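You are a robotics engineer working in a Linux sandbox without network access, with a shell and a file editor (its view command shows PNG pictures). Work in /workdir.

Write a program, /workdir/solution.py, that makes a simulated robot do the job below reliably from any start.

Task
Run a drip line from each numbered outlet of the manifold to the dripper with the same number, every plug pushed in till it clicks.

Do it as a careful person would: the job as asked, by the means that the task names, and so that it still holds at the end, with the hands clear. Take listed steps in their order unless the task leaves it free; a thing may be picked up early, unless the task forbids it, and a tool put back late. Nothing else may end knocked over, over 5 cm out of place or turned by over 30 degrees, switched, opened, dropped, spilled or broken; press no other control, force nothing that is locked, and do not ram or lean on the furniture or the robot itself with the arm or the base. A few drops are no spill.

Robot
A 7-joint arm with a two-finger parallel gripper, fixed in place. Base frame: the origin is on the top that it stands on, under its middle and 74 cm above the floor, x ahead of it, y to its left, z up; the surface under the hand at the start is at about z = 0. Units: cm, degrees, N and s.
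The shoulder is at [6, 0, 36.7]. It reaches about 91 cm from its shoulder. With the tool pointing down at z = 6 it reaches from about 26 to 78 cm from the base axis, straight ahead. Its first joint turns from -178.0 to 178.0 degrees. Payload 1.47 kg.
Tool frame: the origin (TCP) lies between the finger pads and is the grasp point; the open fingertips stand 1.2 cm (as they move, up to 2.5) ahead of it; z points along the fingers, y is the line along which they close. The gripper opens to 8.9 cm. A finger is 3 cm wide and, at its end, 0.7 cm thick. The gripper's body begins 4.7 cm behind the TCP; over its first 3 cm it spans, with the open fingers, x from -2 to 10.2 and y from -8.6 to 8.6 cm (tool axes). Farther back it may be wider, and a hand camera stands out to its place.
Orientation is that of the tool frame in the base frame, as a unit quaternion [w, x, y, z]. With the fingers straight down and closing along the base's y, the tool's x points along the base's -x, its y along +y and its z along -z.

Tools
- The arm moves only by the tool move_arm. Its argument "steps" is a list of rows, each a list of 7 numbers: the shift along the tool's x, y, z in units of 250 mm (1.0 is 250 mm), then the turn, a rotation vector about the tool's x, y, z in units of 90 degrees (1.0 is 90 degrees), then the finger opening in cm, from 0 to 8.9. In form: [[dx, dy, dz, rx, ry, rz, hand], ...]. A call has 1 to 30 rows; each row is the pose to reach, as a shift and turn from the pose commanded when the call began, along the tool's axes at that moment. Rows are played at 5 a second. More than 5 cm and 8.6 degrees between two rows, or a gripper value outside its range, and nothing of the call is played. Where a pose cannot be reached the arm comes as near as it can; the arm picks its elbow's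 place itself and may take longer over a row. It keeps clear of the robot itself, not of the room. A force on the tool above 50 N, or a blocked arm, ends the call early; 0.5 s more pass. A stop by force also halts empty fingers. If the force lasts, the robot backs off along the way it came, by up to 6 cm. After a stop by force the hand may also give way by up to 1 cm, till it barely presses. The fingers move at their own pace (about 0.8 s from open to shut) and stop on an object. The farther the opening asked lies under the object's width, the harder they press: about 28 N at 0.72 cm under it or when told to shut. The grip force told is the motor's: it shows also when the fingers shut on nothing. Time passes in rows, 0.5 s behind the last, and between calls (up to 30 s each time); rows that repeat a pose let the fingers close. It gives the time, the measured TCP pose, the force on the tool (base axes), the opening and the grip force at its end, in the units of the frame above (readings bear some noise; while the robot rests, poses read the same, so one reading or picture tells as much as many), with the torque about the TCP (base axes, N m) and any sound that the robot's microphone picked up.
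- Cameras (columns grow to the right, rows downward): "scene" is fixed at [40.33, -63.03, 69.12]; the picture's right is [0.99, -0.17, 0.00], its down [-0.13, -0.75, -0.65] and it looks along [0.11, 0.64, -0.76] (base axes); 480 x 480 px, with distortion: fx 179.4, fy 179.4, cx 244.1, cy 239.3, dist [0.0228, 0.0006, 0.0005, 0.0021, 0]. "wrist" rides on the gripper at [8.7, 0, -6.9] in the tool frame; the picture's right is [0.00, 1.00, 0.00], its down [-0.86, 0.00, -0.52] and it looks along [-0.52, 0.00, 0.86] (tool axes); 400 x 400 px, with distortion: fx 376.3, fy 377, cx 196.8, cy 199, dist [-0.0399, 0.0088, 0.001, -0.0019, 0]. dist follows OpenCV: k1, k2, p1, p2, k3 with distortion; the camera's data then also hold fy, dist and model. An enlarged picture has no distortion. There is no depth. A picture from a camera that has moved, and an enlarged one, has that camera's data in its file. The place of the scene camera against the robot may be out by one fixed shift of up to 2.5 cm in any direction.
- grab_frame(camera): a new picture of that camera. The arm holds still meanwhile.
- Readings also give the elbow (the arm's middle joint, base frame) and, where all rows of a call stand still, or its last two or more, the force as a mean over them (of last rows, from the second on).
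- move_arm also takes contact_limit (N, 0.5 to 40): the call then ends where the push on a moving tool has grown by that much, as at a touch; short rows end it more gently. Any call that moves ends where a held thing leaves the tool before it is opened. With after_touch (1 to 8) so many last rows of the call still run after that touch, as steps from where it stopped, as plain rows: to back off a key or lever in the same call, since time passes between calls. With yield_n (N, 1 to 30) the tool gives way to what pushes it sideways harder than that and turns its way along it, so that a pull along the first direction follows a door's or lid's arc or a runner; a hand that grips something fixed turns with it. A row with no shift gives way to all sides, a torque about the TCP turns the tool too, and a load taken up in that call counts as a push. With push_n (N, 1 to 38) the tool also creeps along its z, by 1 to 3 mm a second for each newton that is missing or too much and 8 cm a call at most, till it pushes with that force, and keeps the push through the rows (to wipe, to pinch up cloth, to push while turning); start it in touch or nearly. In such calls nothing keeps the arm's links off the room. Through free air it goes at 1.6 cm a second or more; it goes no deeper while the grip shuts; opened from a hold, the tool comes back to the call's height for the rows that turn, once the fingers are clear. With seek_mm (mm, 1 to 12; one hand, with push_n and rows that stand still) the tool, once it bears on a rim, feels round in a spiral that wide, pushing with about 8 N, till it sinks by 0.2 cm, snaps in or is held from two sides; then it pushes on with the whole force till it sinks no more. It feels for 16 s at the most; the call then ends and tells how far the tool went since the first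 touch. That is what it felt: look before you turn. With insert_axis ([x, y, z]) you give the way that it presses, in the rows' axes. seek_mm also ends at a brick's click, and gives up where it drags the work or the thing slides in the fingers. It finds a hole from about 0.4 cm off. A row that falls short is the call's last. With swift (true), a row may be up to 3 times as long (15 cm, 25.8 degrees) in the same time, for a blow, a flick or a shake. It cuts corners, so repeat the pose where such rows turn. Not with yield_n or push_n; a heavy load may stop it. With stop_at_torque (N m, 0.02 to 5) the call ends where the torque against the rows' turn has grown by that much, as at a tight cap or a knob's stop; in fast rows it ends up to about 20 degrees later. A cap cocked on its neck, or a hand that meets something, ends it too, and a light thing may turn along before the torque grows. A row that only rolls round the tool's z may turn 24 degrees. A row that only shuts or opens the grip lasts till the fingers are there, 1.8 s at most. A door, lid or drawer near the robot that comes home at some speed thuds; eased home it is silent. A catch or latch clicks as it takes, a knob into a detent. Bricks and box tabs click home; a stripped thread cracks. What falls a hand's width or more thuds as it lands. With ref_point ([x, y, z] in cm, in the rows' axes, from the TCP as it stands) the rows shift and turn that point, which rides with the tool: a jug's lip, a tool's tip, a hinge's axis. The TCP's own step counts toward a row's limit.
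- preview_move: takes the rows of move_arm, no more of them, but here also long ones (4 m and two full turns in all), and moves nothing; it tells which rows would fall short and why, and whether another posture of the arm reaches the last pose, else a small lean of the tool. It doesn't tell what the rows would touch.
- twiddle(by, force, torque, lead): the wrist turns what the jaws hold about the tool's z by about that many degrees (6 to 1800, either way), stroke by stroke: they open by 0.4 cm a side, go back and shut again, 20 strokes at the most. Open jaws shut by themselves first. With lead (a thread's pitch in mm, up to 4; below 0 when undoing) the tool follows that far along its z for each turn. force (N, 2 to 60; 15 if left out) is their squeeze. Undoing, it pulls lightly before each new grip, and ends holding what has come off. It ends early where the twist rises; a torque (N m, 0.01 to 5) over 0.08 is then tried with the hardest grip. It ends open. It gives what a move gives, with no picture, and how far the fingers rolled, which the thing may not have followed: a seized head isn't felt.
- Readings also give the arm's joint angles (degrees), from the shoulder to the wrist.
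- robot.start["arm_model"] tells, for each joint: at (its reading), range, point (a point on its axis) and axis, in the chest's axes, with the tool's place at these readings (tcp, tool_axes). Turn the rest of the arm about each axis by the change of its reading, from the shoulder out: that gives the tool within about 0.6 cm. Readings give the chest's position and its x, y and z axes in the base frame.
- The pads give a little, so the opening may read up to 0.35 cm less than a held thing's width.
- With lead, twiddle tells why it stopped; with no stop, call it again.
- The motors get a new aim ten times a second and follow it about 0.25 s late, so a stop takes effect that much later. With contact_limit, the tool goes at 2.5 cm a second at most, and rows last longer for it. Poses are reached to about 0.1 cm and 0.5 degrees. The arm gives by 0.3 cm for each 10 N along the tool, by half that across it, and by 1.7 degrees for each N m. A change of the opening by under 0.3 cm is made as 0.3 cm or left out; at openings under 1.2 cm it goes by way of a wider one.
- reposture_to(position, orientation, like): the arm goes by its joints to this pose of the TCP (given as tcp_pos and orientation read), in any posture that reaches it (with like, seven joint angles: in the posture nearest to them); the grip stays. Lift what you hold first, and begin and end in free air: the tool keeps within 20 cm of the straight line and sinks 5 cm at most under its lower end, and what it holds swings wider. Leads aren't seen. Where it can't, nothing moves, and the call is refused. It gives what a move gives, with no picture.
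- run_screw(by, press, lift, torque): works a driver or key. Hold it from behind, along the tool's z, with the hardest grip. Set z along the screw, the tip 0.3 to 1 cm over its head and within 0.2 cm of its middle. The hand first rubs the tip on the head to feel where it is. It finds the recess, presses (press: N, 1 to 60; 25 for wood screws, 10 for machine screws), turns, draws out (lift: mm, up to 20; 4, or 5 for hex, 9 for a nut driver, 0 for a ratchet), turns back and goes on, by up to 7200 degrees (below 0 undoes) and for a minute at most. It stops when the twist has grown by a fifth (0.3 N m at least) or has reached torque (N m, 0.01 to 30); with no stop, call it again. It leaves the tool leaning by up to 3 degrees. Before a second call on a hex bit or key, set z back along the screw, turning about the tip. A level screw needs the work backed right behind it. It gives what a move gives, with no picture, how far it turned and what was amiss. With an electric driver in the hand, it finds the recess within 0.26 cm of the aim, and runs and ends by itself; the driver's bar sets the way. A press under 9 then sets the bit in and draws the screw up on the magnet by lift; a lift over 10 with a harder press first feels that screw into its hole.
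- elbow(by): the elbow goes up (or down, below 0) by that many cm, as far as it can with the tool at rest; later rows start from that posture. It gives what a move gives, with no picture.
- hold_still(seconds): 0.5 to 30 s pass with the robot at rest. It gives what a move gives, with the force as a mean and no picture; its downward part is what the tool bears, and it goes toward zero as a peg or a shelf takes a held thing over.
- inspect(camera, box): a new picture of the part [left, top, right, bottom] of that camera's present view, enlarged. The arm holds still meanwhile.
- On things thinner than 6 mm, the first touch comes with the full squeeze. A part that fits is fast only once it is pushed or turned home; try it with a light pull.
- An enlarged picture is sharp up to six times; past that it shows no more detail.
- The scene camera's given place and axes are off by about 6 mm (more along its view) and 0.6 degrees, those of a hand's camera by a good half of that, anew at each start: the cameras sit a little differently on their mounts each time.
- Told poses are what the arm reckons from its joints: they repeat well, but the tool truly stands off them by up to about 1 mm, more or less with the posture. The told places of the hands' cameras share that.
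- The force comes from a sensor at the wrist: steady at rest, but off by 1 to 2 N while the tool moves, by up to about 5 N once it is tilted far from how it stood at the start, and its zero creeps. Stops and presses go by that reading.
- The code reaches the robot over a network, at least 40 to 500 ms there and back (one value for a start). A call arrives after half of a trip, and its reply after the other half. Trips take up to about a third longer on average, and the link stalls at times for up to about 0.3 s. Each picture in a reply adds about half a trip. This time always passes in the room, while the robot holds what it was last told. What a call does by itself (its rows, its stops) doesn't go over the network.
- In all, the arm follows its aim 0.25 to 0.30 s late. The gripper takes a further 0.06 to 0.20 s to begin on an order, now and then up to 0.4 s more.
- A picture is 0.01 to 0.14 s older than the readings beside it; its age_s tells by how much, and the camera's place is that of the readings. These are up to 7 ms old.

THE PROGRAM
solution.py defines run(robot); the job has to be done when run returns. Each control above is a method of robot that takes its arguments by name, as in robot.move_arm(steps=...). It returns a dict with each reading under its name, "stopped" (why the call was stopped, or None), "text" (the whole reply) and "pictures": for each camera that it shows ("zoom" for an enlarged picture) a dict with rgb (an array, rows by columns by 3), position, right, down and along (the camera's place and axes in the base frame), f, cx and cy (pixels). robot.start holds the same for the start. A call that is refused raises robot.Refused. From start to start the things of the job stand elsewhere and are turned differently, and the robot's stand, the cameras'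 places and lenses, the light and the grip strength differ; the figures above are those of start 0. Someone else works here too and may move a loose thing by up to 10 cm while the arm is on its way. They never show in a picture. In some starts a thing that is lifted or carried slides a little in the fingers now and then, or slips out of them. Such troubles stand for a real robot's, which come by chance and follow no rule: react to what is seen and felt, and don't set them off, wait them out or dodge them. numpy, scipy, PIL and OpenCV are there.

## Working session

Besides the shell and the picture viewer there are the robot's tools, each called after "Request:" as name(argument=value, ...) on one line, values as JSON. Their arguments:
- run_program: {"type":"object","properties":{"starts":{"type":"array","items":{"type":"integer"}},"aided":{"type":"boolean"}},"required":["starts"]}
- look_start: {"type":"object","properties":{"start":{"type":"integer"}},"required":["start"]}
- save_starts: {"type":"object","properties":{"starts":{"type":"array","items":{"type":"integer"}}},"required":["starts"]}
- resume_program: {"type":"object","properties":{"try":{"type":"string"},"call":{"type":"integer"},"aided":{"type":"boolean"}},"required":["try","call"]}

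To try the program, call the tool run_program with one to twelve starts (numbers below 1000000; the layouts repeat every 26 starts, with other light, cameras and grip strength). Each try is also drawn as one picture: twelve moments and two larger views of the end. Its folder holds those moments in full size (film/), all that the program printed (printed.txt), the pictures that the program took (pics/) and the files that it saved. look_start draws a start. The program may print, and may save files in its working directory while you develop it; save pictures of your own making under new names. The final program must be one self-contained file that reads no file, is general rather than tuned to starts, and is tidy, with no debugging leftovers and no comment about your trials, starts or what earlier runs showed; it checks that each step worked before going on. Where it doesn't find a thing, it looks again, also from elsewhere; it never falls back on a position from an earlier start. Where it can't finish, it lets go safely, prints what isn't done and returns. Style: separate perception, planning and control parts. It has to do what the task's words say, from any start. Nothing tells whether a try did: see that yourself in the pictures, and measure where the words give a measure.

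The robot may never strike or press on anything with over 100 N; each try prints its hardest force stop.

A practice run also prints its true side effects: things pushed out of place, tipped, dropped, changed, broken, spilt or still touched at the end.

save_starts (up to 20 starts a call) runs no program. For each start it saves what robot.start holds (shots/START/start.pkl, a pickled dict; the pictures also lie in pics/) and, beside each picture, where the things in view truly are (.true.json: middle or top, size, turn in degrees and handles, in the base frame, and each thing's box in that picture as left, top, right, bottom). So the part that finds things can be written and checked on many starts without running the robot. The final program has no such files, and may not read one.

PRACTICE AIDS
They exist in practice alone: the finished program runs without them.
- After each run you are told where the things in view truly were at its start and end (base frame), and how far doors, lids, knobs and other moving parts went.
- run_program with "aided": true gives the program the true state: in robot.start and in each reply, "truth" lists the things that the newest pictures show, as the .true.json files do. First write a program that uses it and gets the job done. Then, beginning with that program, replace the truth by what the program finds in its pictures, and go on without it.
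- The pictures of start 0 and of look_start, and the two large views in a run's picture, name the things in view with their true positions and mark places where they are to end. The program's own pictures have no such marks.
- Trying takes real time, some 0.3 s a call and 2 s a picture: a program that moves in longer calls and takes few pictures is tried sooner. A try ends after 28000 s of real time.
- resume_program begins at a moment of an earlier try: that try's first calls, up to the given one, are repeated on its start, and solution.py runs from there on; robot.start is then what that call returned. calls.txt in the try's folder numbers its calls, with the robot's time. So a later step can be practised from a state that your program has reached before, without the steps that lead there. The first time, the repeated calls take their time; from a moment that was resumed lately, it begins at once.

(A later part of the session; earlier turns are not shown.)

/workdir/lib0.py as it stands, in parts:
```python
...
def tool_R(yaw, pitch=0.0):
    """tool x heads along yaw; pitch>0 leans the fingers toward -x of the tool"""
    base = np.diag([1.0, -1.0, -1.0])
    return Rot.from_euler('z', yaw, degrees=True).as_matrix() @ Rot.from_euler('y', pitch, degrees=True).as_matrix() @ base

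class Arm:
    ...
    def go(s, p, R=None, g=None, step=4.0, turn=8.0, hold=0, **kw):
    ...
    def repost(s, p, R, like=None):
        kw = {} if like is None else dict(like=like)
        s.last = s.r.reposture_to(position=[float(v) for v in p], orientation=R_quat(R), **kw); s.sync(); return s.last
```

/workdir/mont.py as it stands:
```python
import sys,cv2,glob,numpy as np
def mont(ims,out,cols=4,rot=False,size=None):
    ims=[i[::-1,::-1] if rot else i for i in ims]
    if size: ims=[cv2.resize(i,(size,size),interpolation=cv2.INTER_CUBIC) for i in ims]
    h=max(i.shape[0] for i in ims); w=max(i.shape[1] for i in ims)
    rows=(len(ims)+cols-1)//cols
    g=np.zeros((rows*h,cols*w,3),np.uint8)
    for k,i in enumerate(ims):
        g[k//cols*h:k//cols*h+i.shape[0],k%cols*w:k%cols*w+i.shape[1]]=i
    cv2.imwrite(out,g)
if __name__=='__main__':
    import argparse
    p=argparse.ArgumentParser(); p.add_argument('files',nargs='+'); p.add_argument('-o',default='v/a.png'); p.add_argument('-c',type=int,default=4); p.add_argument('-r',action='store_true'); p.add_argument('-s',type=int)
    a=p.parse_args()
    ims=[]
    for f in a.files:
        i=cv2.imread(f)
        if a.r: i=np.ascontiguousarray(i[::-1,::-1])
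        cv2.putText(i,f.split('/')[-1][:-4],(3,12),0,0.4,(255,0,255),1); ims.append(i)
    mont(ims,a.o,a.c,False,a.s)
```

View /workdir/v/a.png

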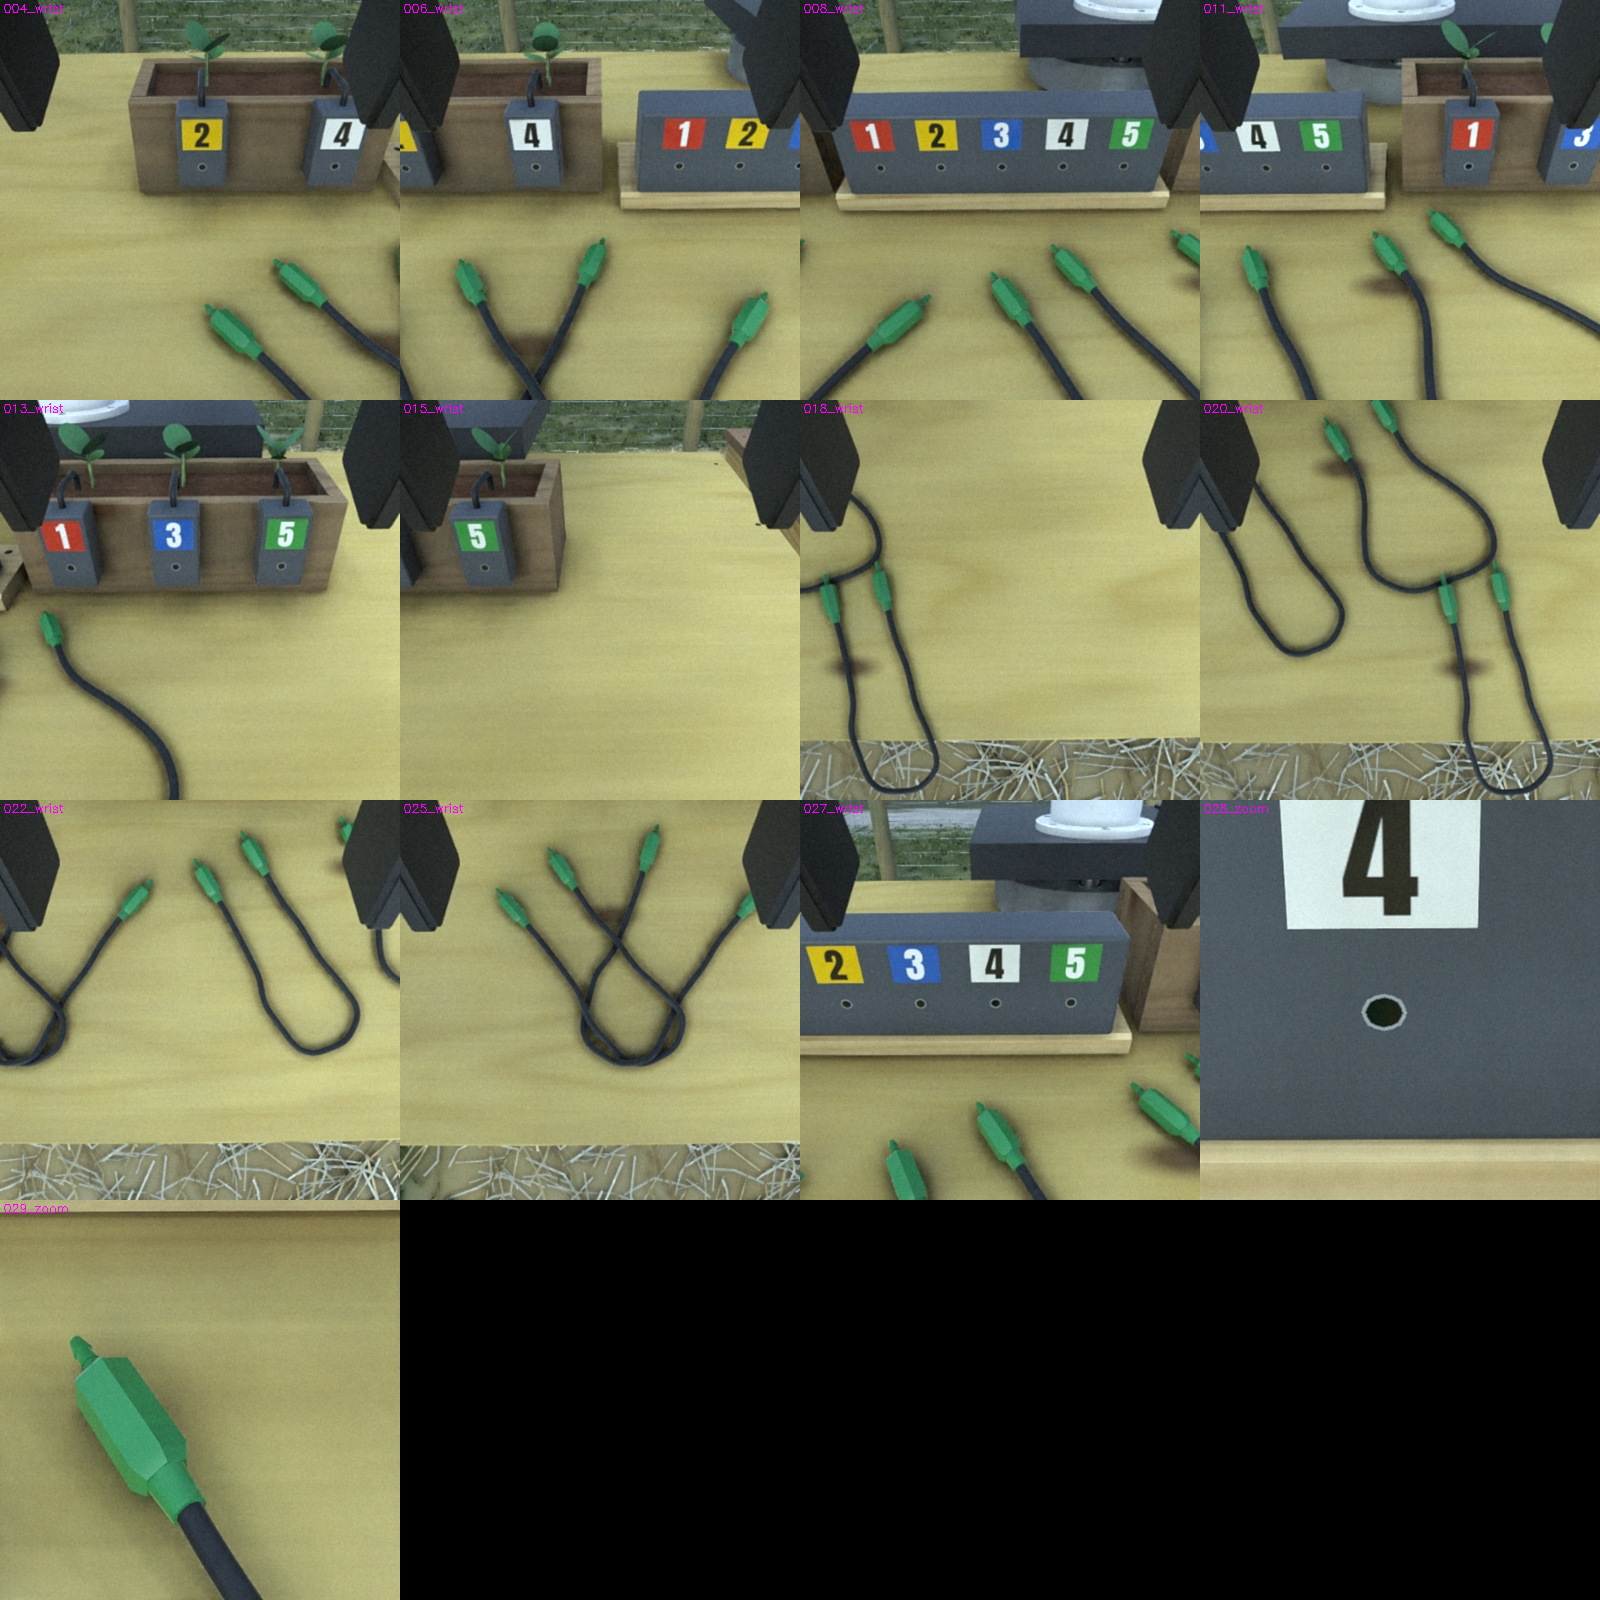

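Request:
save_starts(starts=[13,14,15,16,17,18,19,20,21,22,23,24,25])

```text
shots/13: start.pkl, pics/000_scene.true.json, pics/000_wrist.true.json
shots/14: start.pkl, pics/000_scene.true.json, pics/000_wrist.true.json
shots/15: start.pkl, pics/000_scene.true.json, pics/000_wrist.true.json
shots/16: start.pkl, pics/000_scene.true.json, pics/000_wrist.true.json
shots/17: start.pkl, pics/000_scene.true.json, pics/000_wrist.true.json
shots/18: start.pkl, pics/000_scene.true.json, pics/000_wrist.true.json
shots/19: start.pkl, pics/000_scene.true.json, pics/000_wrist.true.json
shots/20: start.pkl, pics/000_scene.true.json, pics/000_wrist.true.json
shots/21: start.pkl, pics/000_scene.true.json, pics/000_wrist.true.json
shots/22: start.pkl, pics/000_scene.true.json, pics/000_wrist.true.json
shots/23: start.pkl, pics/000_scene.true.json, pics/000_wrist.true.json
shots/24: start.pkl, pics/000_scene.true.json, pics/000_wrist.true.json
shots/25: start.pkl, pics/000_scene.true.json, pics/000_wrist.true.json
```

```bash
cd /workdir; python3 -c "
import pickle,cv2,numpy as np,json
from mont import mont
ims=[]
for s in range(13,26):
    d=pickle.load(open(f'shots/{s}/start.pkl','rb'))
    ims.append(d['pictures']['scene']['rgb'][...,::-1])
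mont(ims[:12],'v/a.png')
for s in range(26):
    d=pickle.load(open(f'shots/{s}/start.pkl','rb'))
    t=json.load(open(f'shots/{s}/pics/000_scene.true.json'))
    P=np.array([x['centre'] for x in t['things'] if x['name']=='drip line plug'])
    print(s,d['tcp_pos'],len(P),P.min(0),P.max(0),[x['yaw'] for x in t['things'] if x['name']=='drip line plug'], set(tuple(x['size']) for x in t['things'] if x['name']=='drip line plug'), set(x['name'] for x in t['things']))
"
```

```text
0 [45.79, 17.39, 34.15] 9 [ 36.7 -43.4   0.7] [51.4 13.8  0.8] [130.0, 123.0, 72.0, 49.0, 120.0, 120.0, 120.0, 103.0, 103.0] {(1.2, 1.4, 4.6)} {'drip line plug', 'drip line'}
1 [44.95, -20.17, 32.09] 10 [ 32.1 -45.3   0.7] [51.7  5.7  0.7] [78.0, 78.0, 115.0, 115.0, 118.0, 118.0, 83.0, 84.0, 63.0, 63.0] {(1.2, 1.4, 4.6)} {'drip line plug', 'drip line'}
2 [25.97, 44.52, 34.12] 10 [31.4 -1.5  0.7] [45.5 53.6  0.9] [99.0, 101.0, 71.0, 71.0, 98.0, 98.0, 71.0, 71.0, 113.0, 113.0] {(1.2, 1.4, 4.6)} {'drip line plug', 'drip line'}
3 [30.28, -31.48, 30.98] 10 [ 36.5 -55.5   0.7] [41.9  4.3  0.7] [101.0, 101.0, 89.0, 89.0, 61.0, 61.0, 101.0, 101.0, 95.0, 95.0] {(1.2, 1.4, 4.6)} {'drip line plug', 'drip line'}
4 [44.96, 28.82, 28.32] 10 [33.9 -6.7  0.7] [48.2 55.4  0.7] [85.0, 85.0, 74.0, 74.0, 70.0, 70.0, 111.0, 111.0, 87.0, 87.0] {(1.2, 1.4, 4.6)} {'drip line plug', 'drip line'}
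5 [39.29, 36.16, 36.57] 10 [33.1  2.6  0.7] [43.7 62.2  0.8] [53.0, 53.0, 112.0, 112.0, 109.0, 110.0, 85.0, 91.0, 82.0, 82.0] {(1.2, 1.4, 4.6)} {'drip line plug', 'drip line'}
6 [45.6, 9.68, 34.17] 10 [34.1  6.2  0.7] [48.2 64.8  0.8] [102.0, 101.0, 34.0, 15.0, 97.0, 97.0, 69.0, 56.0, 52.0, 52.0] {(1.2, 1.4, 4.6)} {'drip line plug', 'drip line'}
7 [14.52, -41.21, 28.89] 10 [ 36.8 -60.8   0.7] [54.5  1.4  0.8] [78.0, 78.0, 54.0, 54.0, 115.0, 119.0, 73.0, 70.0, 59.0, 59.0] {(1.2, 1.4, 4.6)} {'drip line plug', 'drip line'}
8 [45.77, 7.14, 37.52] 10 [32.9 -5.9  0.7] [42.6 55.2  1.2] [105.0, 101.0, 83.0, 82.0, 76.0, 76.0, 69.0, 69.0, 91.0, 91.0] {(1.2, 1.4, 4.6)} {'drip line plug', 'drip line'}
9 [24.71, 35.31, 32.3] 10 [34.2  4.5  0.7] [44.7 55.7  0.8] [77.0, 77.0, 56.0, 56.0, 97.0, 97.0, 108.0, 97.0, 92.0, 93.0] {(1.2, 1.4, 4.6)} {'drip line plug', 'drip line'}
10 [44.23, 13.67, 31.77] 10 [32.3 -0.7  0.7] [52.1 55.3  0.7] [104.0, 104.0, 116.0, 116.0, 121.0, 121.0, 118.0, 118.0, 90.0, 90.0] {(1.2, 1.4, 4.6)} {'drip line plug', 'drip line'}
11 [41.23, 14.8, 35.38] 10 [ 34.2 -11.8   0.7] [39.6 60.4  0.7] [110.0, 112.0, 60.0, 61.0, 124.0, 124.0, 80.0, 79.0, 77.0, 77.0] {(1.2, 1.4, 4.6)} {'drip line plug', 'drip line'}
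12 [46.26, 1.21, 27.75] 10 [33.2 -6.7  0.7] [51.7 51.7  0.8] [97.0, 110.0, 58.0, 59.0, 78.0, 78.0, 67.0, 67.0, 85.0, 85.0] {(1.2, 1.4, 4.6)} {'drip line plug', 'drip line'}
13 [28.91, -42.76, 33.05] 10 [ 36.  -53.2   0.7] [48.3  1.4  0.7] [108.0, 108.0, 90.0, 90.0, 61.0, 61.0, 60.0, 60.0, 61.0, 61.0] {(1.2, 1.4, 4.6)} {'drip line plug', 'drip line'}
14 [45.84, -6.23, 31.42] 10 [ 34.5 -52.1   0.7] [50.7  8.1  0.8] [163.0, 129.0, 78.0, 70.0, 92.0, 92.0, 68.0, 68.0, 73.0, 73.0] {(1.2, 1.4, 4.6)} {'drip line plug', 'drip line'}
15 [44.53, 12.62, 31.61] 10 [33.9  7.3  0.7] [42.5 63.4  1.1] [70.0, 70.0, 74.0, 74.0, 127.0, 127.0, 140.0, 131.0, 58.0, 49.0] {(1.2, 1.4, 4.6)} {'drip line plug', 'drip line'}
16 [15.81, -37.73, 29.7] 9 [ 34.7 -58.    0.7] [47.9 -8.   0.8] [65.0, 97.0, 98.0, 54.0, 60.0, 64.0, 64.0, 69.0, 69.0] {(1.2, 1.4, 4.6)} {'drip line plug', 'drip line'}
17 [22.95, -30.94, 31.54] 10 [ 34.1 -50.5   0.7] [54.6  3.1  0.7] [88.0, 54.0, 73.0, 73.0, 113.0, 113.0, 110.0, 110.0, 80.0, 80.0] {(1.2, 1.4, 4.6)} {'drip line plug', 'drip line'}
18 [40.57, 12.23, 35.24] 10 [ 35.4 -46.7   0.7] [48.6 14.   0.7] [60.0, 60.0, 60.0, 60.0, 73.0, 73.0, 114.0, 114.0, 100.0, 100.0] {(1.2, 1.4, 4.6)} {'drip line plug', 'drip line'}
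19 [18.71, 33.32, 30.7] 10 [33.3  3.9  0.7] [48.  62.9  0.7] [108.0, 108.0, 116.0, 115.0, 94.0, 94.0, 86.0, 86.0, 83.0, 83.0] {(1.2, 1.4, 4.6)} {'drip line plug', 'drip line'}
20 [35.54, 37.62, 32.61] 10 [34.4  0.   0.7] [48.  54.5  0.7] [88.0, 88.0, 97.0, 97.0, 85.0, 83.0, 72.0, 73.0, 72.0, 72.0] {(1.2, 1.4, 4.6)} {'drip line plug', 'drip line'}
21 [49.51, -19.88, 29.37] 6 [ 42.4 -34.1   0.7] [45.  12.9  0.7] [122.0, 122.0, 75.0, 75.0, 101.0, 101.0] {(1.2, 1.4, 4.6)} {'drip line plug', 'drip line'}
22 [23.59, 32.79, 37.0] 10 [33.1  1.6  0.7] [44.1 58.   0.8] [78.0, 78.0, 111.0, 111.0, 96.0, 96.0, 99.0, 105.0, 67.0, 53.0] {(1.2, 1.4, 4.6)} {'drip line plug', 'drip line'}
23 [46.02, -5.21, 29.31] 10 [ 28.2 -52.6   0.7] [40.8 17.9  0.8] [52.0, 52.0, 54.0, 54.0, 105.0, 105.0, 59.0, 59.0, 112.0, 112.0] {(1.2, 1.4, 4.6)} {'drip line plug', 'drip line'}
24 [26.4, -29.4, 30.21] 10 [ 34.8 -53.2   0.7] [45.8 -4.1  0.8] [112.0, 112.0, 108.0, 110.0, 73.0, 74.0, 113.0, 112.0, 98.0, 99.0] {(1.2, 1.4, 4.6)} {'drip line plug', 'drip line'}
25 [43.55, -11.8, 34.13] 10 [ 35.3 -52.9   0.7] [42.9 -0.6  0.8] [78.0, 78.0, 123.0, 123.0, 99.0, 94.0, 80.0, 89.0, 56.0, 61.0] {(1.2, 1.4, 4.6)} {'drip line plug', 'drip line'}
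```

View /workdir/v/a.png

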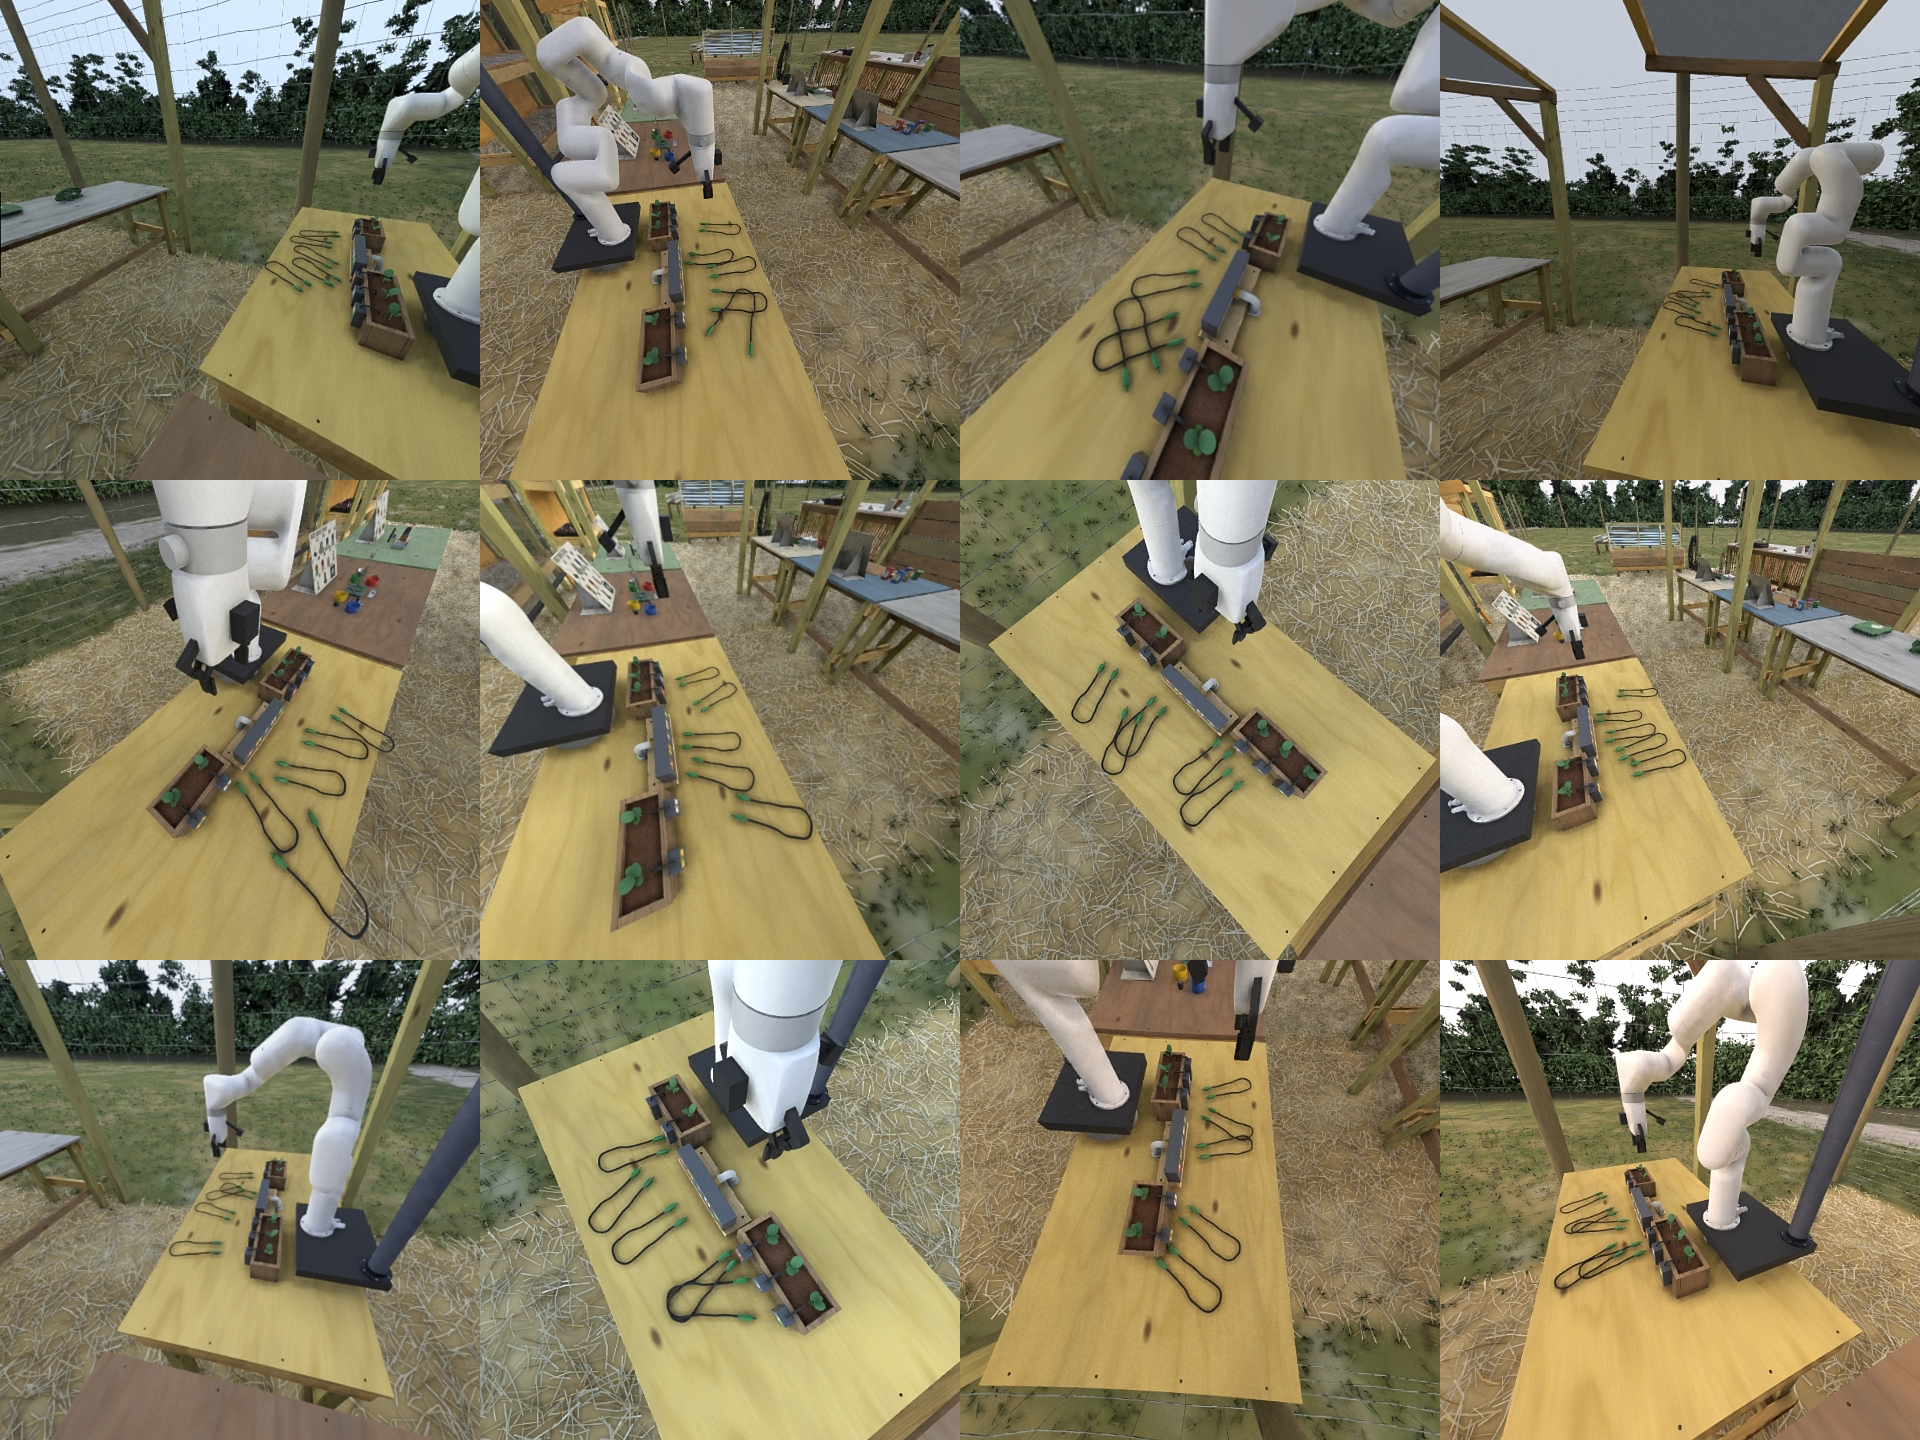

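```bash
cd /workdir; cat > cam0.py <<'EOF'
import numpy as np, cv2
class Cam:
    def __init__(s,p):
        s.rgb=p['rgb']; s.o=np.array(p['position'],float)
        M=np.array([p['right'],p['down'],p['along']],float).T
        u,_,vt=np.linalg.svd(M); s.R=u@vt
        s.K=np.array([[p['f'],0,p['cx']],[0,p.get('fy',p['f']),p['cy']],[0,0,1.]])
        s.D=np.array(p.get('dist',np.zeros(5)),float)
    def proj(s,X):
        X=np.asarray(X,float); c=(X.reshape(-1,3)-s.o)@s.R
        uv,_=cv2.projectPoints(c,np.zeros(3),np.zeros(3),s.K,s.D); return uv.reshape(X.shape[:-1]+(2,))
    def ray(s,uv):
        uv=np.asarray(uv,float); n=cv2.undistortPoints(uv.reshape(-1,1,2),s.K,s.D).reshape(-1,2)
        d=np.c_[n,np.ones(len(n))]@s.R.T; d/=np.linalg.norm(d,axis=1)[:,None]; return d.reshape(uv.shape[:-1]+(3,))
    def plane(s,uv,z):
        d=s.ray(uv); return s.o+d*((z-s.o[2])/d[...,2])[...,None]
def tri(cams,uvs):
    A=np.zeros((3,3));b=np.zeros(3)
    for c,uv in zip(cams,uvs):
        d=c.ray(uv);P=np.eye(3)-np.outer(d,d);A+=P;b+=P@c.o
    X=np.linalg.solve(A,b); return X,[np.round(c.proj(X)-uv,1) for c,uv in zip(cams,uvs)]
EOF
python3 -c "
import pickle,numpy as np
from cam0 import *
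np.set_printoptions(precision=2,suppress=True)
L=pickle.load(open('runs/004_start0/log.pkl','rb'))
C=[Cam(list(l['pictures'].values())[0]) for l in L]
print(L[0].keys()); print(L[0]['truth'] if 'truth' in L[0] else None)
f=lambda x,y:np.array([399-x%400,399-y%400],float)
print('out4',tri([C[2],C[3],C[10]],[f(1066,168),f(1266,168),f(995,1003)]))
print('out5',tri([C[2],C[3],C[10]],[f(1123,166),f(1325,167),f(1071,1002)]))
print('out1',tri([C[1],C[2]],[f(679,166),f(880,168)]))
print('out2',tri([C[1],C[2],C[10]],[f(739,166),f(940,167),f(846,1003)]))
print('dr4',tri([C[0],C[1]],[f(334,166),f(531,167)]))
print('dr1',tri([C[3],C[4]],[f(1468,166),f(71,568)]))
print('dr5',tri([C[4],C[5]],[f(281,566),f(484,568)]))
print('lab4',tri([C[2],C[3],C[10]],[f(1066,134),f(1258,136),f(994,963)]))
print('lab dr5',tri([C[4],C[5]],[f(285,535),f(476,535)]))
print('top corner',tri([C[3],C[10]],[f(1368,113),f(1129,936)]))
print('bottom corner',tri([C[3],C[10]],[f(1368,190),f(1115,1032)]))
print('board corner',tri([C[3],C[10]],[f(1385,199),f(1131,1040)]))
print('planter top corner',tri([C[4],C[5]],[f(347,502),f(549,502)]))
print('planter bot corner',tri([C[4],C[5]],[f(327,590),f(556,591)]))
print('plant',tri([C[4],C[5]],[f(299,427),f(508,428)]))
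"

```

```text
dict_keys(['stopped', 'text', 'taken', 'truth', 'pictures'])
[{'name': 'drip line', 'centre': [50.3, -34.2, 0.8], 'corners': [[41.1, -37.6, 0.9], [44.4, -42.0, 0.9], [57.3, -31.9, 0.3], [53.8, -27.9, 0.8]], 'top_z': 1.0}, {'name': 'drip line plug', 'centre': [42.8, -43.4, 0.8], 'size': [1.2, 1.4, 4.6], 'yaw': 130.0, 'tilt': 86, 'foot_top_z': [-0.1, 1.7]}, {'name': 'drip line plug', 'centre': [39.3, -38.8, 0.8], 'size': [1.2, 1.4, 4.6], 'yaw': 123.0, 'tilt': 87, 'foot_top_z': [-0.1, 1.6]}, {'name': 'drip line', 'centre': [49.8, -31.3, 0.5], 'corners': [[39.6, -31.3, 0.7], [54.5, -36.9, 0.4], [57.0, -31.6, 0.9], [43.8, -22.5, 0.7]], 'top_z': 0.9}, {'name': 'drip line plug', 'centre': [37.6, -30.6, 0.7], 'size': [1.2, 1.4, 4.6], 'yaw': 72.0, 'tilt': 90, 'foot_top_z': [0.0, 1.4]}, {'name': 'drip line plug', 'centre': [42.2, -21.1, 0.7], 'size': [1.2, 1.4, 4.6], 'yaw': 49.0, 'tilt': 91, 'foot_top_z': [-0.1, 1.5]}, {'name': 'drip line', 'centre': [49.2, -6.7, 0.3], 'corners': [[39.9, -9.2, 0.7], [42.4, -13.6, 0.7], [56.5, -5.2, 0.3], [53.5, -0.8, 0.3]], 'top_z': 0.7}, {'name': 'drip line plug', 'centre': [40.6, -14.6, 0.7], 'size': [1.2, 1.4, 4.6], 'yaw': 120.0, 'tilt': 90, 'foot_top_z': [0.0, 1.4]}, {'name': 'drip line plug', 'centre': [38.1, -10.3, 0.7], 'size': [1.2, 1.4, 4.6], 'yaw': 120.0, 'tilt': 90, 'foot_top_z': [0.0, 1.4]}, {'name': 'drip line', 'centre': [44.6, 6.5, 0.4], 'corners': [[36.0, 4.3, 0.7], [38.5, 0.0, 0.7], [50.6, 4.8, 0.3], [46.9, 13.5, 0.3]], 'top_z': 0.7}, {'name': 'drip line plug', 'centre': [36.7, -1.1, 0.7], 'size': [1.2, 1.4, 4.6], 'yaw': 120.0, 'tilt': 90, 'foot_top_z': [0.0, 1.4]}, {'name': 'drip line', 'centre': [62.1, 13.9, 0.3], 'corners': [[52.4, 14.3, 0.7], [53.5, 9.5, 0.7], [69.5, 13.1, 0.2], [67.9, 18.3, 0.2]], 'top_z': 0.7}]
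out4 (array([ 32.2 , -10.32,   4.87]), [array([1.2, 0.2]), array([0.7, 0.1]), array([-2.3, -0.4])])
out5 (array([31.89, -5.86,  4.77]), [array([-0.2, -0.6]), array([-0. ,  0.5]), array([0.3, 0.2])])
out1 (array([ 31.88, -24.23,   4.71]), [array([ 0. , -0.6]), array([0. , 0.6])])
out2 (array([ 31.84, -19.66,   4.7 ]), [array([ 0. , -0.5]), array([-0.1, -0.1]), array([0.1, 0.8])])
dr4 (array([ 32.34, -35.28,   5.06]), [array([ 0. , -0.7]), array([0. , 0.7])])
dr1 (array([31.72,  4.98,  4.6 ]), [array([ 0. , -0.9]), array([0. , 0.9])])
dr5 (array([31.8 , 20.99,  4.69]), [array([ 0. , -0.5]), array([0. , 0.5])])
lab4 (array([ 31.68, -10.46,   7.34]), [array([ 0.5, -0.9]), array([0.3, 0.7]), array([-0.8,  0.3])])
lab dr5 (array([31.74, 20.93,  7.41]), [array([-0. ,  0.7]), array([-0. , -0.7])])
top corner (array([30.26, -2.52,  8.36]), [array([0. , 0.1]), array([-0. , -0.2])])
bottom corner (array([31.84, -2.75,  2.44]), [array([ 0. , -0.6]), array([-0. ,  0.7])])
board corner (array([31.56, -1.43,  1.4 ]), [array([-0. ,  0.5]), array([ 0. , -0.7])])
planter top corner (array([28.84, 25.98,  8.6 ]), [array([-0. ,  0.4]), array([-0. , -0.4])])
planter bot corner (array([29.43, 25.96,  0.61]), [array([ 0. , -0.1]), array([0. , 0.1])])
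plant (array([24.3 , 22.59, 12.77]), [array([-0. ,  0.3]), array([-0. , -0.3])])
```

```bash
cd /workdir; cat lib0.py > solution.py; cat >> solution.py <<'EOF'

def short(r): print({k:r.get(k) for k in ('time_s','tcp_pos','orientation','contact_force','moment','finger_gap','finger_force','stopped')}, [l for l in r['text'].split('\n') if l.split(':')[0] not in ('time_s','tcp_pos','orientation','contact_force','moment','finger_gap','finger_force','joint angles','elbow','chest position','chest axes')])
def run(robot):
    a = Arm(robot)
    log=[]
    r = a.repost([45, 0, 30], tool_R(0), like=[0, -10, 0, 125, 0, 65, 0])
    for g in (0,1.2,2.2,3.2,5):
        a.go([55, -16, 4], tool_R(0), g=g, hold=4)
        r=a.go([55, -16, 1], tool_R(0), g=g, step=0.15, contact_limit=3); short(r); print(r.keys())
        r=robot.hold_still(seconds=0.5); short(r)
    # plug at 38.1,-10.3 yaw 120 -> tail heading 30
    yaw=30; u=np.array([np.cos(np.radians(yaw)),np.sin(np.radians(yaw)),0])
    c=np.array([38.1,-10.3,0])+0.5*u
    a.go([50,-12,10],g=3)
    r=a.go(c+[0,0,7],tool_R(yaw),g=3,hold=1); short(r)
    log.append(robot.grab_frame(camera='wrist'))
    r=a.go(c+[0,0,2.65],step=1,hold=1); short(r)
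    log.append(robot.grab_frame(camera='wrist'))
    r=a.go(a.p,g=0); short(r)
    log.append(robot.grab_frame(camera='wrist'))
    r=a.go(a.p+[0,0,4],step=1,hold=2); short(r)
    log.append(robot.grab_frame(camera='wrist'))
    r=a.go([38,-10.4,6.6],tool_R(0),step=1,hold=2); short(r)
    log.append(robot.grab_frame(camera='wrist'))
    log.append(robot.inspect(camera='wrist', box=[117,240,277,400]))
    r=a.go([36,-10.4,6.6],tool_R(0),step=1,hold=2); short(r)
    log.append(robot.grab_frame(camera='wrist'))
    log.append(robot.inspect(camera='wrist', box=[117,240,277,400]))
    pickle.dump(log, open('log.pkl','wb'))
EOF
```

```text
(no output)
```

Request:
run_program(starts=[0], aided=true)

```text
start 0: the program ran to its end; ended at 47 s after 31 calls; force stops 0; side effects: drip3 line b is still touched; picture: runs/006_start0/film.png
truly, at the start (base frame, cm): drip line middle [50.3, -34.2, 0.8]; drip line plug middle [42.8, -43.4, 0.8], turned 130.0 degrees; drip line plug middle [39.3, -38.8, 0.8], turned 123.0 degrees; drip line middle [49.8, -31.3, 0.5]; drip line plug middle [37.6, -30.6, 0.7], turned 72.0 degrees; drip line plug middle [42.2, -21.1, 0.7], turned 49.0 degrees; drip line middle [49.2, -6.7, 0.3]; drip line plug middle [40.6, -14.6, 0.7], turned 120.0 degrees; drip line plug middle [38.1, -10.3, 0.7], turned 120.0 degrees; drip line middle [44.6, 6.5, 0.4]; drip line plug middle [36.7, -1.1, 0.7], turned 120.0 degrees; drip line middle [62.1, 13.9, 0.3]; drip line plug middle [51.4, 9.0, 0.7], turned 103.0 degrees; drip line plug middle [50.3, 13.8, 0.7], turned 103.0 degrees
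truly, at the end (base frame, cm): drip line middle [50.3, -34.2, 0.8]; drip line plug middle [42.8, -43.4, 0.8], turned 130.0 degrees; drip line plug middle [39.3, -38.8, 0.8], turned 123.0 degrees; drip line middle [49.8, -31.3, 0.5]; drip line plug middle [37.6, -30.6, 0.7], turned 72.0 degrees; drip line plug middle [42.2, -21.1, 0.7], turned 49.0 degrees; drip line middle [47.6, -11.8, 1.6]; drip line plug middle [37.4, -17.4, 0.7], turned 103.0 degrees; drip line plug middle [35.5, -10.5, 4.6], turned 90.0 degrees; drip line middle [44.6, 6.5, 0.4]; drip line plug middle [36.7, -1.1, 0.7], turned 120.0 degrees; drip line middle [62.1, 13.9, 0.3]
pped in row 13: the force on the tool changed by as much as was asked; the commanded pose now lies on the row's line, as far along as the tool got"]
dict_keys(['stopped', 'text', 'time_s', 'tcp_pos', 'orientation', 'contact_force', 'moment', 'finger_gap', 'finger_force', 'joint angles', 'elbow', "joints allow a turn about the tool's z of", 'chest position', 'chest axes', 'stopped in row 13', 'truth', 'pictures'])
{'time_s': 34.0, 'tcp_pos': [54.99, -15.99, 2.33], 'orientation': [0.0, 1.0, 0.0, 0.001], 'contact_force': [0.1, 0.0, 0.4], 'moment': [0.0, 0.02, 0.0], 'finger_gap': 4.99, 'finger_force': 0.0, 'stopped': None} ['mean force: [0.09, -0.07, 0.4]']
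{'time_s': 37.1, 'tcp_pos': [38.51, -9.95, 7.09], 'orientation': [0.002, 0.966, 0.259, -0.003], 'contact_force': [0.3, 0.0, 0.2], 'moment': [0.0, 0.04, -0.01], 'finger_gap': 2.99, 'finger_force': 0.1, 'stopped': None} ["joints allow a turn about the tool's z of: [270.0, -180.0]"]
{'time_s': 39.1, 'tcp_pos': [38.56, -9.98, 2.73], 'orientation': [0.002, 0.966, 0.258, -0.003], 'contact_force': [0.0, -0.1, 0.1], 'moment': [0.03, -0.01, -0.01], 'finger_gap': 2.99, 'finger_force': 0.1, 'stopped': None} ["joints allow a turn about the tool's z of: [280.0, -180.0]"]
{'time_s': 40.5, 'tcp_pos': [38.55, -9.97, 2.73], 'orientation': [0.002, 0.966, 0.258, -0.003], 'contact_force': [0.0, -0.1, 0.1], 'moment': [0.02, -0.01, -0.01], 'finger_gap': 1.24, 'finger_force': 27.7, 'stopped': None} ['mean force: [0.07, 0.01, 0.05]', "joints allow a turn about the tool's z of: [280.0, -180.0]"]
{'time_s': 42.6, 'tcp_pos': [38.55, -9.96, 6.69], 'orientation': [0.002, 0.966, 0.258, -0.003], 'contact_force': [0.1, 0.2, -0.4], 'moment': [-0.04, 0.01, -0.01], 'finger_gap': 1.2, 'finger_force': 27.5, 'stopped': None} ['mean force: [0.04, 0.11, -0.15]', "joints allow a turn about the tool's z of: [270.0, -180.0]"]
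{'time_s': 44.6, 'tcp_pos': [38.03, -10.37, 6.66], 'orientation': [-0.001, 1.0, -0.002, -0.003], 'contact_force': [0.2, 0.2, -0.1], 'moment': [-0.03, 0.03, 0.0], 'finger_gap': 1.2, 'finger_force': 27.4, 'stopped': None} ['mean force: [0.27, 0.19, -0.19]', "joints allow a turn about the tool's z of: [240.0, -210.0]"]
{'time_s': 46.4, 'tcp_pos': [35.99, -10.38, 6.64], 'orientation': [-0.001, 1.0, -0.001, -0.003], 'contact_force': [0.4, 0.0, -0.2], 'moment': [0.01, 0.06, 0.0], 'finger_gap': 1.2, 'finger_force': 28.1, 'stopped': None} ['mean force: [0.24, 0.04, -0.15]', "joints allow a turn about the tool's z of: [240.0, -210.0]"]
```

```bash
cd /workdir; d=$(ls -d runs/* | tail -1); cat $d/printed.txt; python3 mont.py -r -c 4 $(ls $d/pics/*.png | tail -n +3)
```

```text
{'time_s': 9.7, 'tcp_pos': [54.99, -15.96, 2.5], 'orientation': [0.001, 1.0, 0.0, 0.001], 'contact_force': [-0.3, 0.0, 0.6], 'moment': [0.0, 0.0, 0.0], 'finger_gap': 0.0, 'finger_force': 23.0, 'stopped': "stopped in row 12: the force on the tool changed by as much as was asked; the commanded pose now lies on the row's line, as far along as the tool got"} ["joints allow a turn about the tool's z of: [230.0, -200.0]", "stopped in row 12: the force on the tool changed by as much as was asked; the commanded pose now lies on the row's line, as far along as the tool got"]
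dict_keys(['stopped', 'text', 'time_s', 'tcp_pos', 'orientation', 'contact_force', 'moment', 'finger_gap', 'finger_force', 'joint angles', 'elbow', "joints allow a turn about the tool's z of", 'chest position', 'chest axes', 'stopped in row 12', 'truth', 'pictures'])
{'time_s': 10.8, 'tcp_pos': [54.99, -15.96, 2.5], 'orientation': [0.001, 1.0, 0.0, 0.001], 'contact_force': [-0.1, 0.1, 0.4], 'moment': [-0.02, -0.02, -0.01], 'finger_gap': 0.0, 'finger_force': 22.8, 'stopped': None} ['mean force: [-0.05, 0.05, 0.36]']
{'time_s': 15.4, 'tcp_pos': [55.03, -15.94, 2.55], 'orientation': [0.0, 1.0, 0.0, 0.001], 'contact_force': [-0.1, -0.2, 0.6], 'moment': [0.04, 0.0, 0.01], 'finger_gap': 1.2, 'finger_force': 0.0, 'stopped': "stopped in row 12: the force on the tool changed by as much as was asked; the commanded pose now lies on the row's line, as far along as the tool got"} ["joints allow a turn about the tool's z of: [230.0, -200.0]", "stopped in row 12: the force on the tool changed by as much as was asked; the commanded pose now lies on the row's line, as far along as the tool got"]
dict_keys(['stopped', 'text', 'time_s', 'tcp_pos', 'orientation', 'contact_force', 'moment', 'finger_gap', 'finger_force', 'joint angles', 'elbow', "joints allow a turn about the tool's z of", 'chest position', 'chest axes', 'stopped in row 12', 'truth', 'pictures'])
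{'time_s': 16.5, 'tcp_pos': [55.02, -15.94, 2.55], 'orientation': [0.001, 1.0, 0.0, 0.001], 'contact_force': [0.1, -0.1, 0.2], 'moment': [0.03, -0.01, 0.0], 'finger_gap': 1.2, 'finger_force': 0.0, 'stopped': None} ['mean force: [0.05, -0.01, 0.42]']
{'time_s': 21.1, 'tcp_pos': [54.94, -16.02, 2.58], 'orientation': [0.0, 1.0, 0.0, -0.003], 'contact_force': [0.2, 0.0, 0.5], 'moment': [-0.01, -0.02, 0.0], 'finger_gap': 2.21, 'finger_force': 0.0, 'stopped': "stopped in row 12: the force on the tool changed by as much as was asked; the commanded pose now lies on the row's line, as far along as the tool got"} ["joints allow a turn about the tool's z of: [230.0, -200.0]", "stopped in row 12: the force on the tool changed by as much as was asked; the commanded pose now lies on the row's line, as far along as the tool got"]
dict_keys(['stopped', 'text', 'time_s', 'tcp_pos', 'orientation', 'contact_force', 'moment', 'finger_gap', 'finger_force', 'joint angles', 'elbow', "joints allow a turn about the tool's z of", 'chest position', 'chest axes', 'stopped in row 12', 'truth', 'pictures'])
{'time_s': 22.3, 'tcp_pos': [54.93, -16.02, 2.58], 'orientation': [0.0, 1.0, 0.0, -0.003], 'contact_force': [0.2, -0.1, 0.4], 'moment': [0.03, 0.0, 0.0], 'finger_gap': 2.21, 'finger_force': 0.0, 'stopped': None} ['mean force: [0.12, -0.03, 0.41]']
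{'time_s': 26.9, 'tcp_pos': [55.03, -16.03, 2.55], 'orientation': [-0.003, 1.0, 0.0, 0.002], 'contact_force': [0.0, -0.1, 0.2], 'moment': [0.01, -0.02, -0.01], 'finger_gap': 3.2, 'finger_force': 0.1, 'stopped': "stopped in row 12: the force on the tool changed by as much as was asked; the commanded pose now lies on the row's line, as far along as the tool got"} ["joints allow a turn about the tool's z of: [230.0, -200.0]", "stopped in row 12: the force on the tool changed by as much as was asked; the commanded pose now lies on the row's line, as far along as the tool got"]
dict_keys(['stopped', 'text', 'time_s', 'tcp_pos', 'orientation', 'contact_force', 'moment', 'finger_gap', 'finger_force', 'joint angles', 'elbow', "joints allow a turn about the tool's z of", 'chest position', 'chest axes', 'stopped in row 12', 'truth', 'pictures'])
{'time_s': 28.0, 'tcp_pos': [55.02, -16.03, 2.55], 'orientation': [-0.003, 1.0, 0.0, 0.002], 'contact_force': [-0.1, -0.1, 0.3], 'moment': [0.02, -0.03, 0.0], 'finger_gap': 3.2, 'finger_force': 0.0, 'stopped': None} ['mean force: [0.01, -0.1, 0.23]']
{'time_s': 32.9, 'tcp_pos': [54.99, -15.99, 2.33], 'orientation': [0.0, 1.0, 0.0, 0.001], 'contact_force': [-0.1, 0.0, 0.7], 'moment': [0.02, 0.03, 0.01], 'finger_gap': 4.99, 'finger_force': 0.2, 'stopped': "stopped in row 13: the force on the tool changed by as much as was asked; the commanded pose now lies on the row's line, as far along as the tool got"} ["joints allow a turn about the tool's z of: [230.0, -200.0]", "stopped in row 13: the force on the tool changed by as much as was asked; the commanded pose now lies on the row's line, as far along as the tool got"]
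dict_keys(['stopped', 'text', 'time_s', 'tcp_pos', 'orientation', 'contact_force', 'moment', 'finger_gap', 'finger_force', 'joint angles', 'elbow', "joints allow a turn about the tool's z of", 'chest position', 'chest axes', 'stopped in row 13', 'truth', 'pictures'])
{'time_s': 34.0, 'tcp_pos': [54.99, -15.99, 2.33], 'orientation': [0.0, 1.0, 0.0, 0.001], 'contact_force': [0.1, 0.0, 0.4], 'moment': [0.0, 0.02, 0.0], 'finger_gap': 4.99, 'finger_force': 0.0, 'stopped': None} ['mean force: [0.09, -0.07, 0.4]']
{'time_s': 37.1, 'tcp_pos': [38.51, -9.95, 7.09], 'orientation': [0.002, 0.966, 0.259, -0.003], 'contact_force': [0.3, 0.0, 0.2], 'moment': [0.0, 0.04, -0.01], 'finger_gap': 2.99, 'finger_force': 0.1, 'stopped': None} ["joints allow a turn about the tool's z of: [270.0, -180.0]"]
{'time_s': 39.1, 'tcp_pos': [38.56, -9.98, 2.73], 'orientation': [0.002, 0.966, 0.258, -0.003], 'contact_force': [0.0, -0.1, 0.1], 'moment': [0.03, -0.01, -0.01], 'finger_gap': 2.99, 'finger_force': 0.1, 'stopped': None} ["joints allow a turn about the tool's z of: [280.0, -180.0]"]
{'time_s': 40.5, 'tcp_pos': [38.55, -9.97, 2.73], 'orientation': [0.002, 0.966, 0.258, -0.003], 'contact_force': [0.0, -0.1, 0.1], 'moment': [0.02, -0.01, -0.01], 'finger_gap': 1.24, 'finger_force': 27.7, 'stopped': None} ['mean force: [0.07, 0.01, 0.05]', "joints allow a turn about the tool's z of: [280.0, -180.0]"]
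{'time_s': 42.6, 'tcp_pos': [38.55, -9.96, 6.69], 'orientation': [0.002, 0.966, 0.258, -0.003], 'contact_force': [0.1, 0.2, -0.4], 'moment': [-0.04, 0.01, -0.01], 'finger_gap': 1.2, 'finger_force': 27.5, 'stopped': None} ['mean force: [0.04, 0.11, -0.15]', "joints allow a turn about the tool's z of: [270.0, -180.0]"]
{'time_s': 44.6, 'tcp_pos': [38.03, -10.37, 6.66], 'orientation': [-0.001, 1.0, -0.002, -0.003], 'contact_force': [0.2, 0.2, -0.1], 'moment': [-0.03, 0.03, 0.0], 'finger_gap': 1.2, 'finger_force': 27.4, 'stopped': None} ['mean force: [0.27, 0.19, -0.19]', "joints allow a turn about the tool's z of: [240.0, -210.0]"]
{'time_s': 46.4, 'tcp_pos': [35.99, -10.38, 6.64], 'orientation': [-0.001, 1.0, -0.001, -0.003], 'contact_force': [0.4, 0.0, -0.2], 'moment': [0.01, 0.06, 0.0], 'finger_gap': 1.2, 'finger_force': 28.1, 'stopped': None} ['mean force: [0.24, 0.04, -0.15]', "joints allow a turn about the tool's z of: [240.0, -210.0]"]
```

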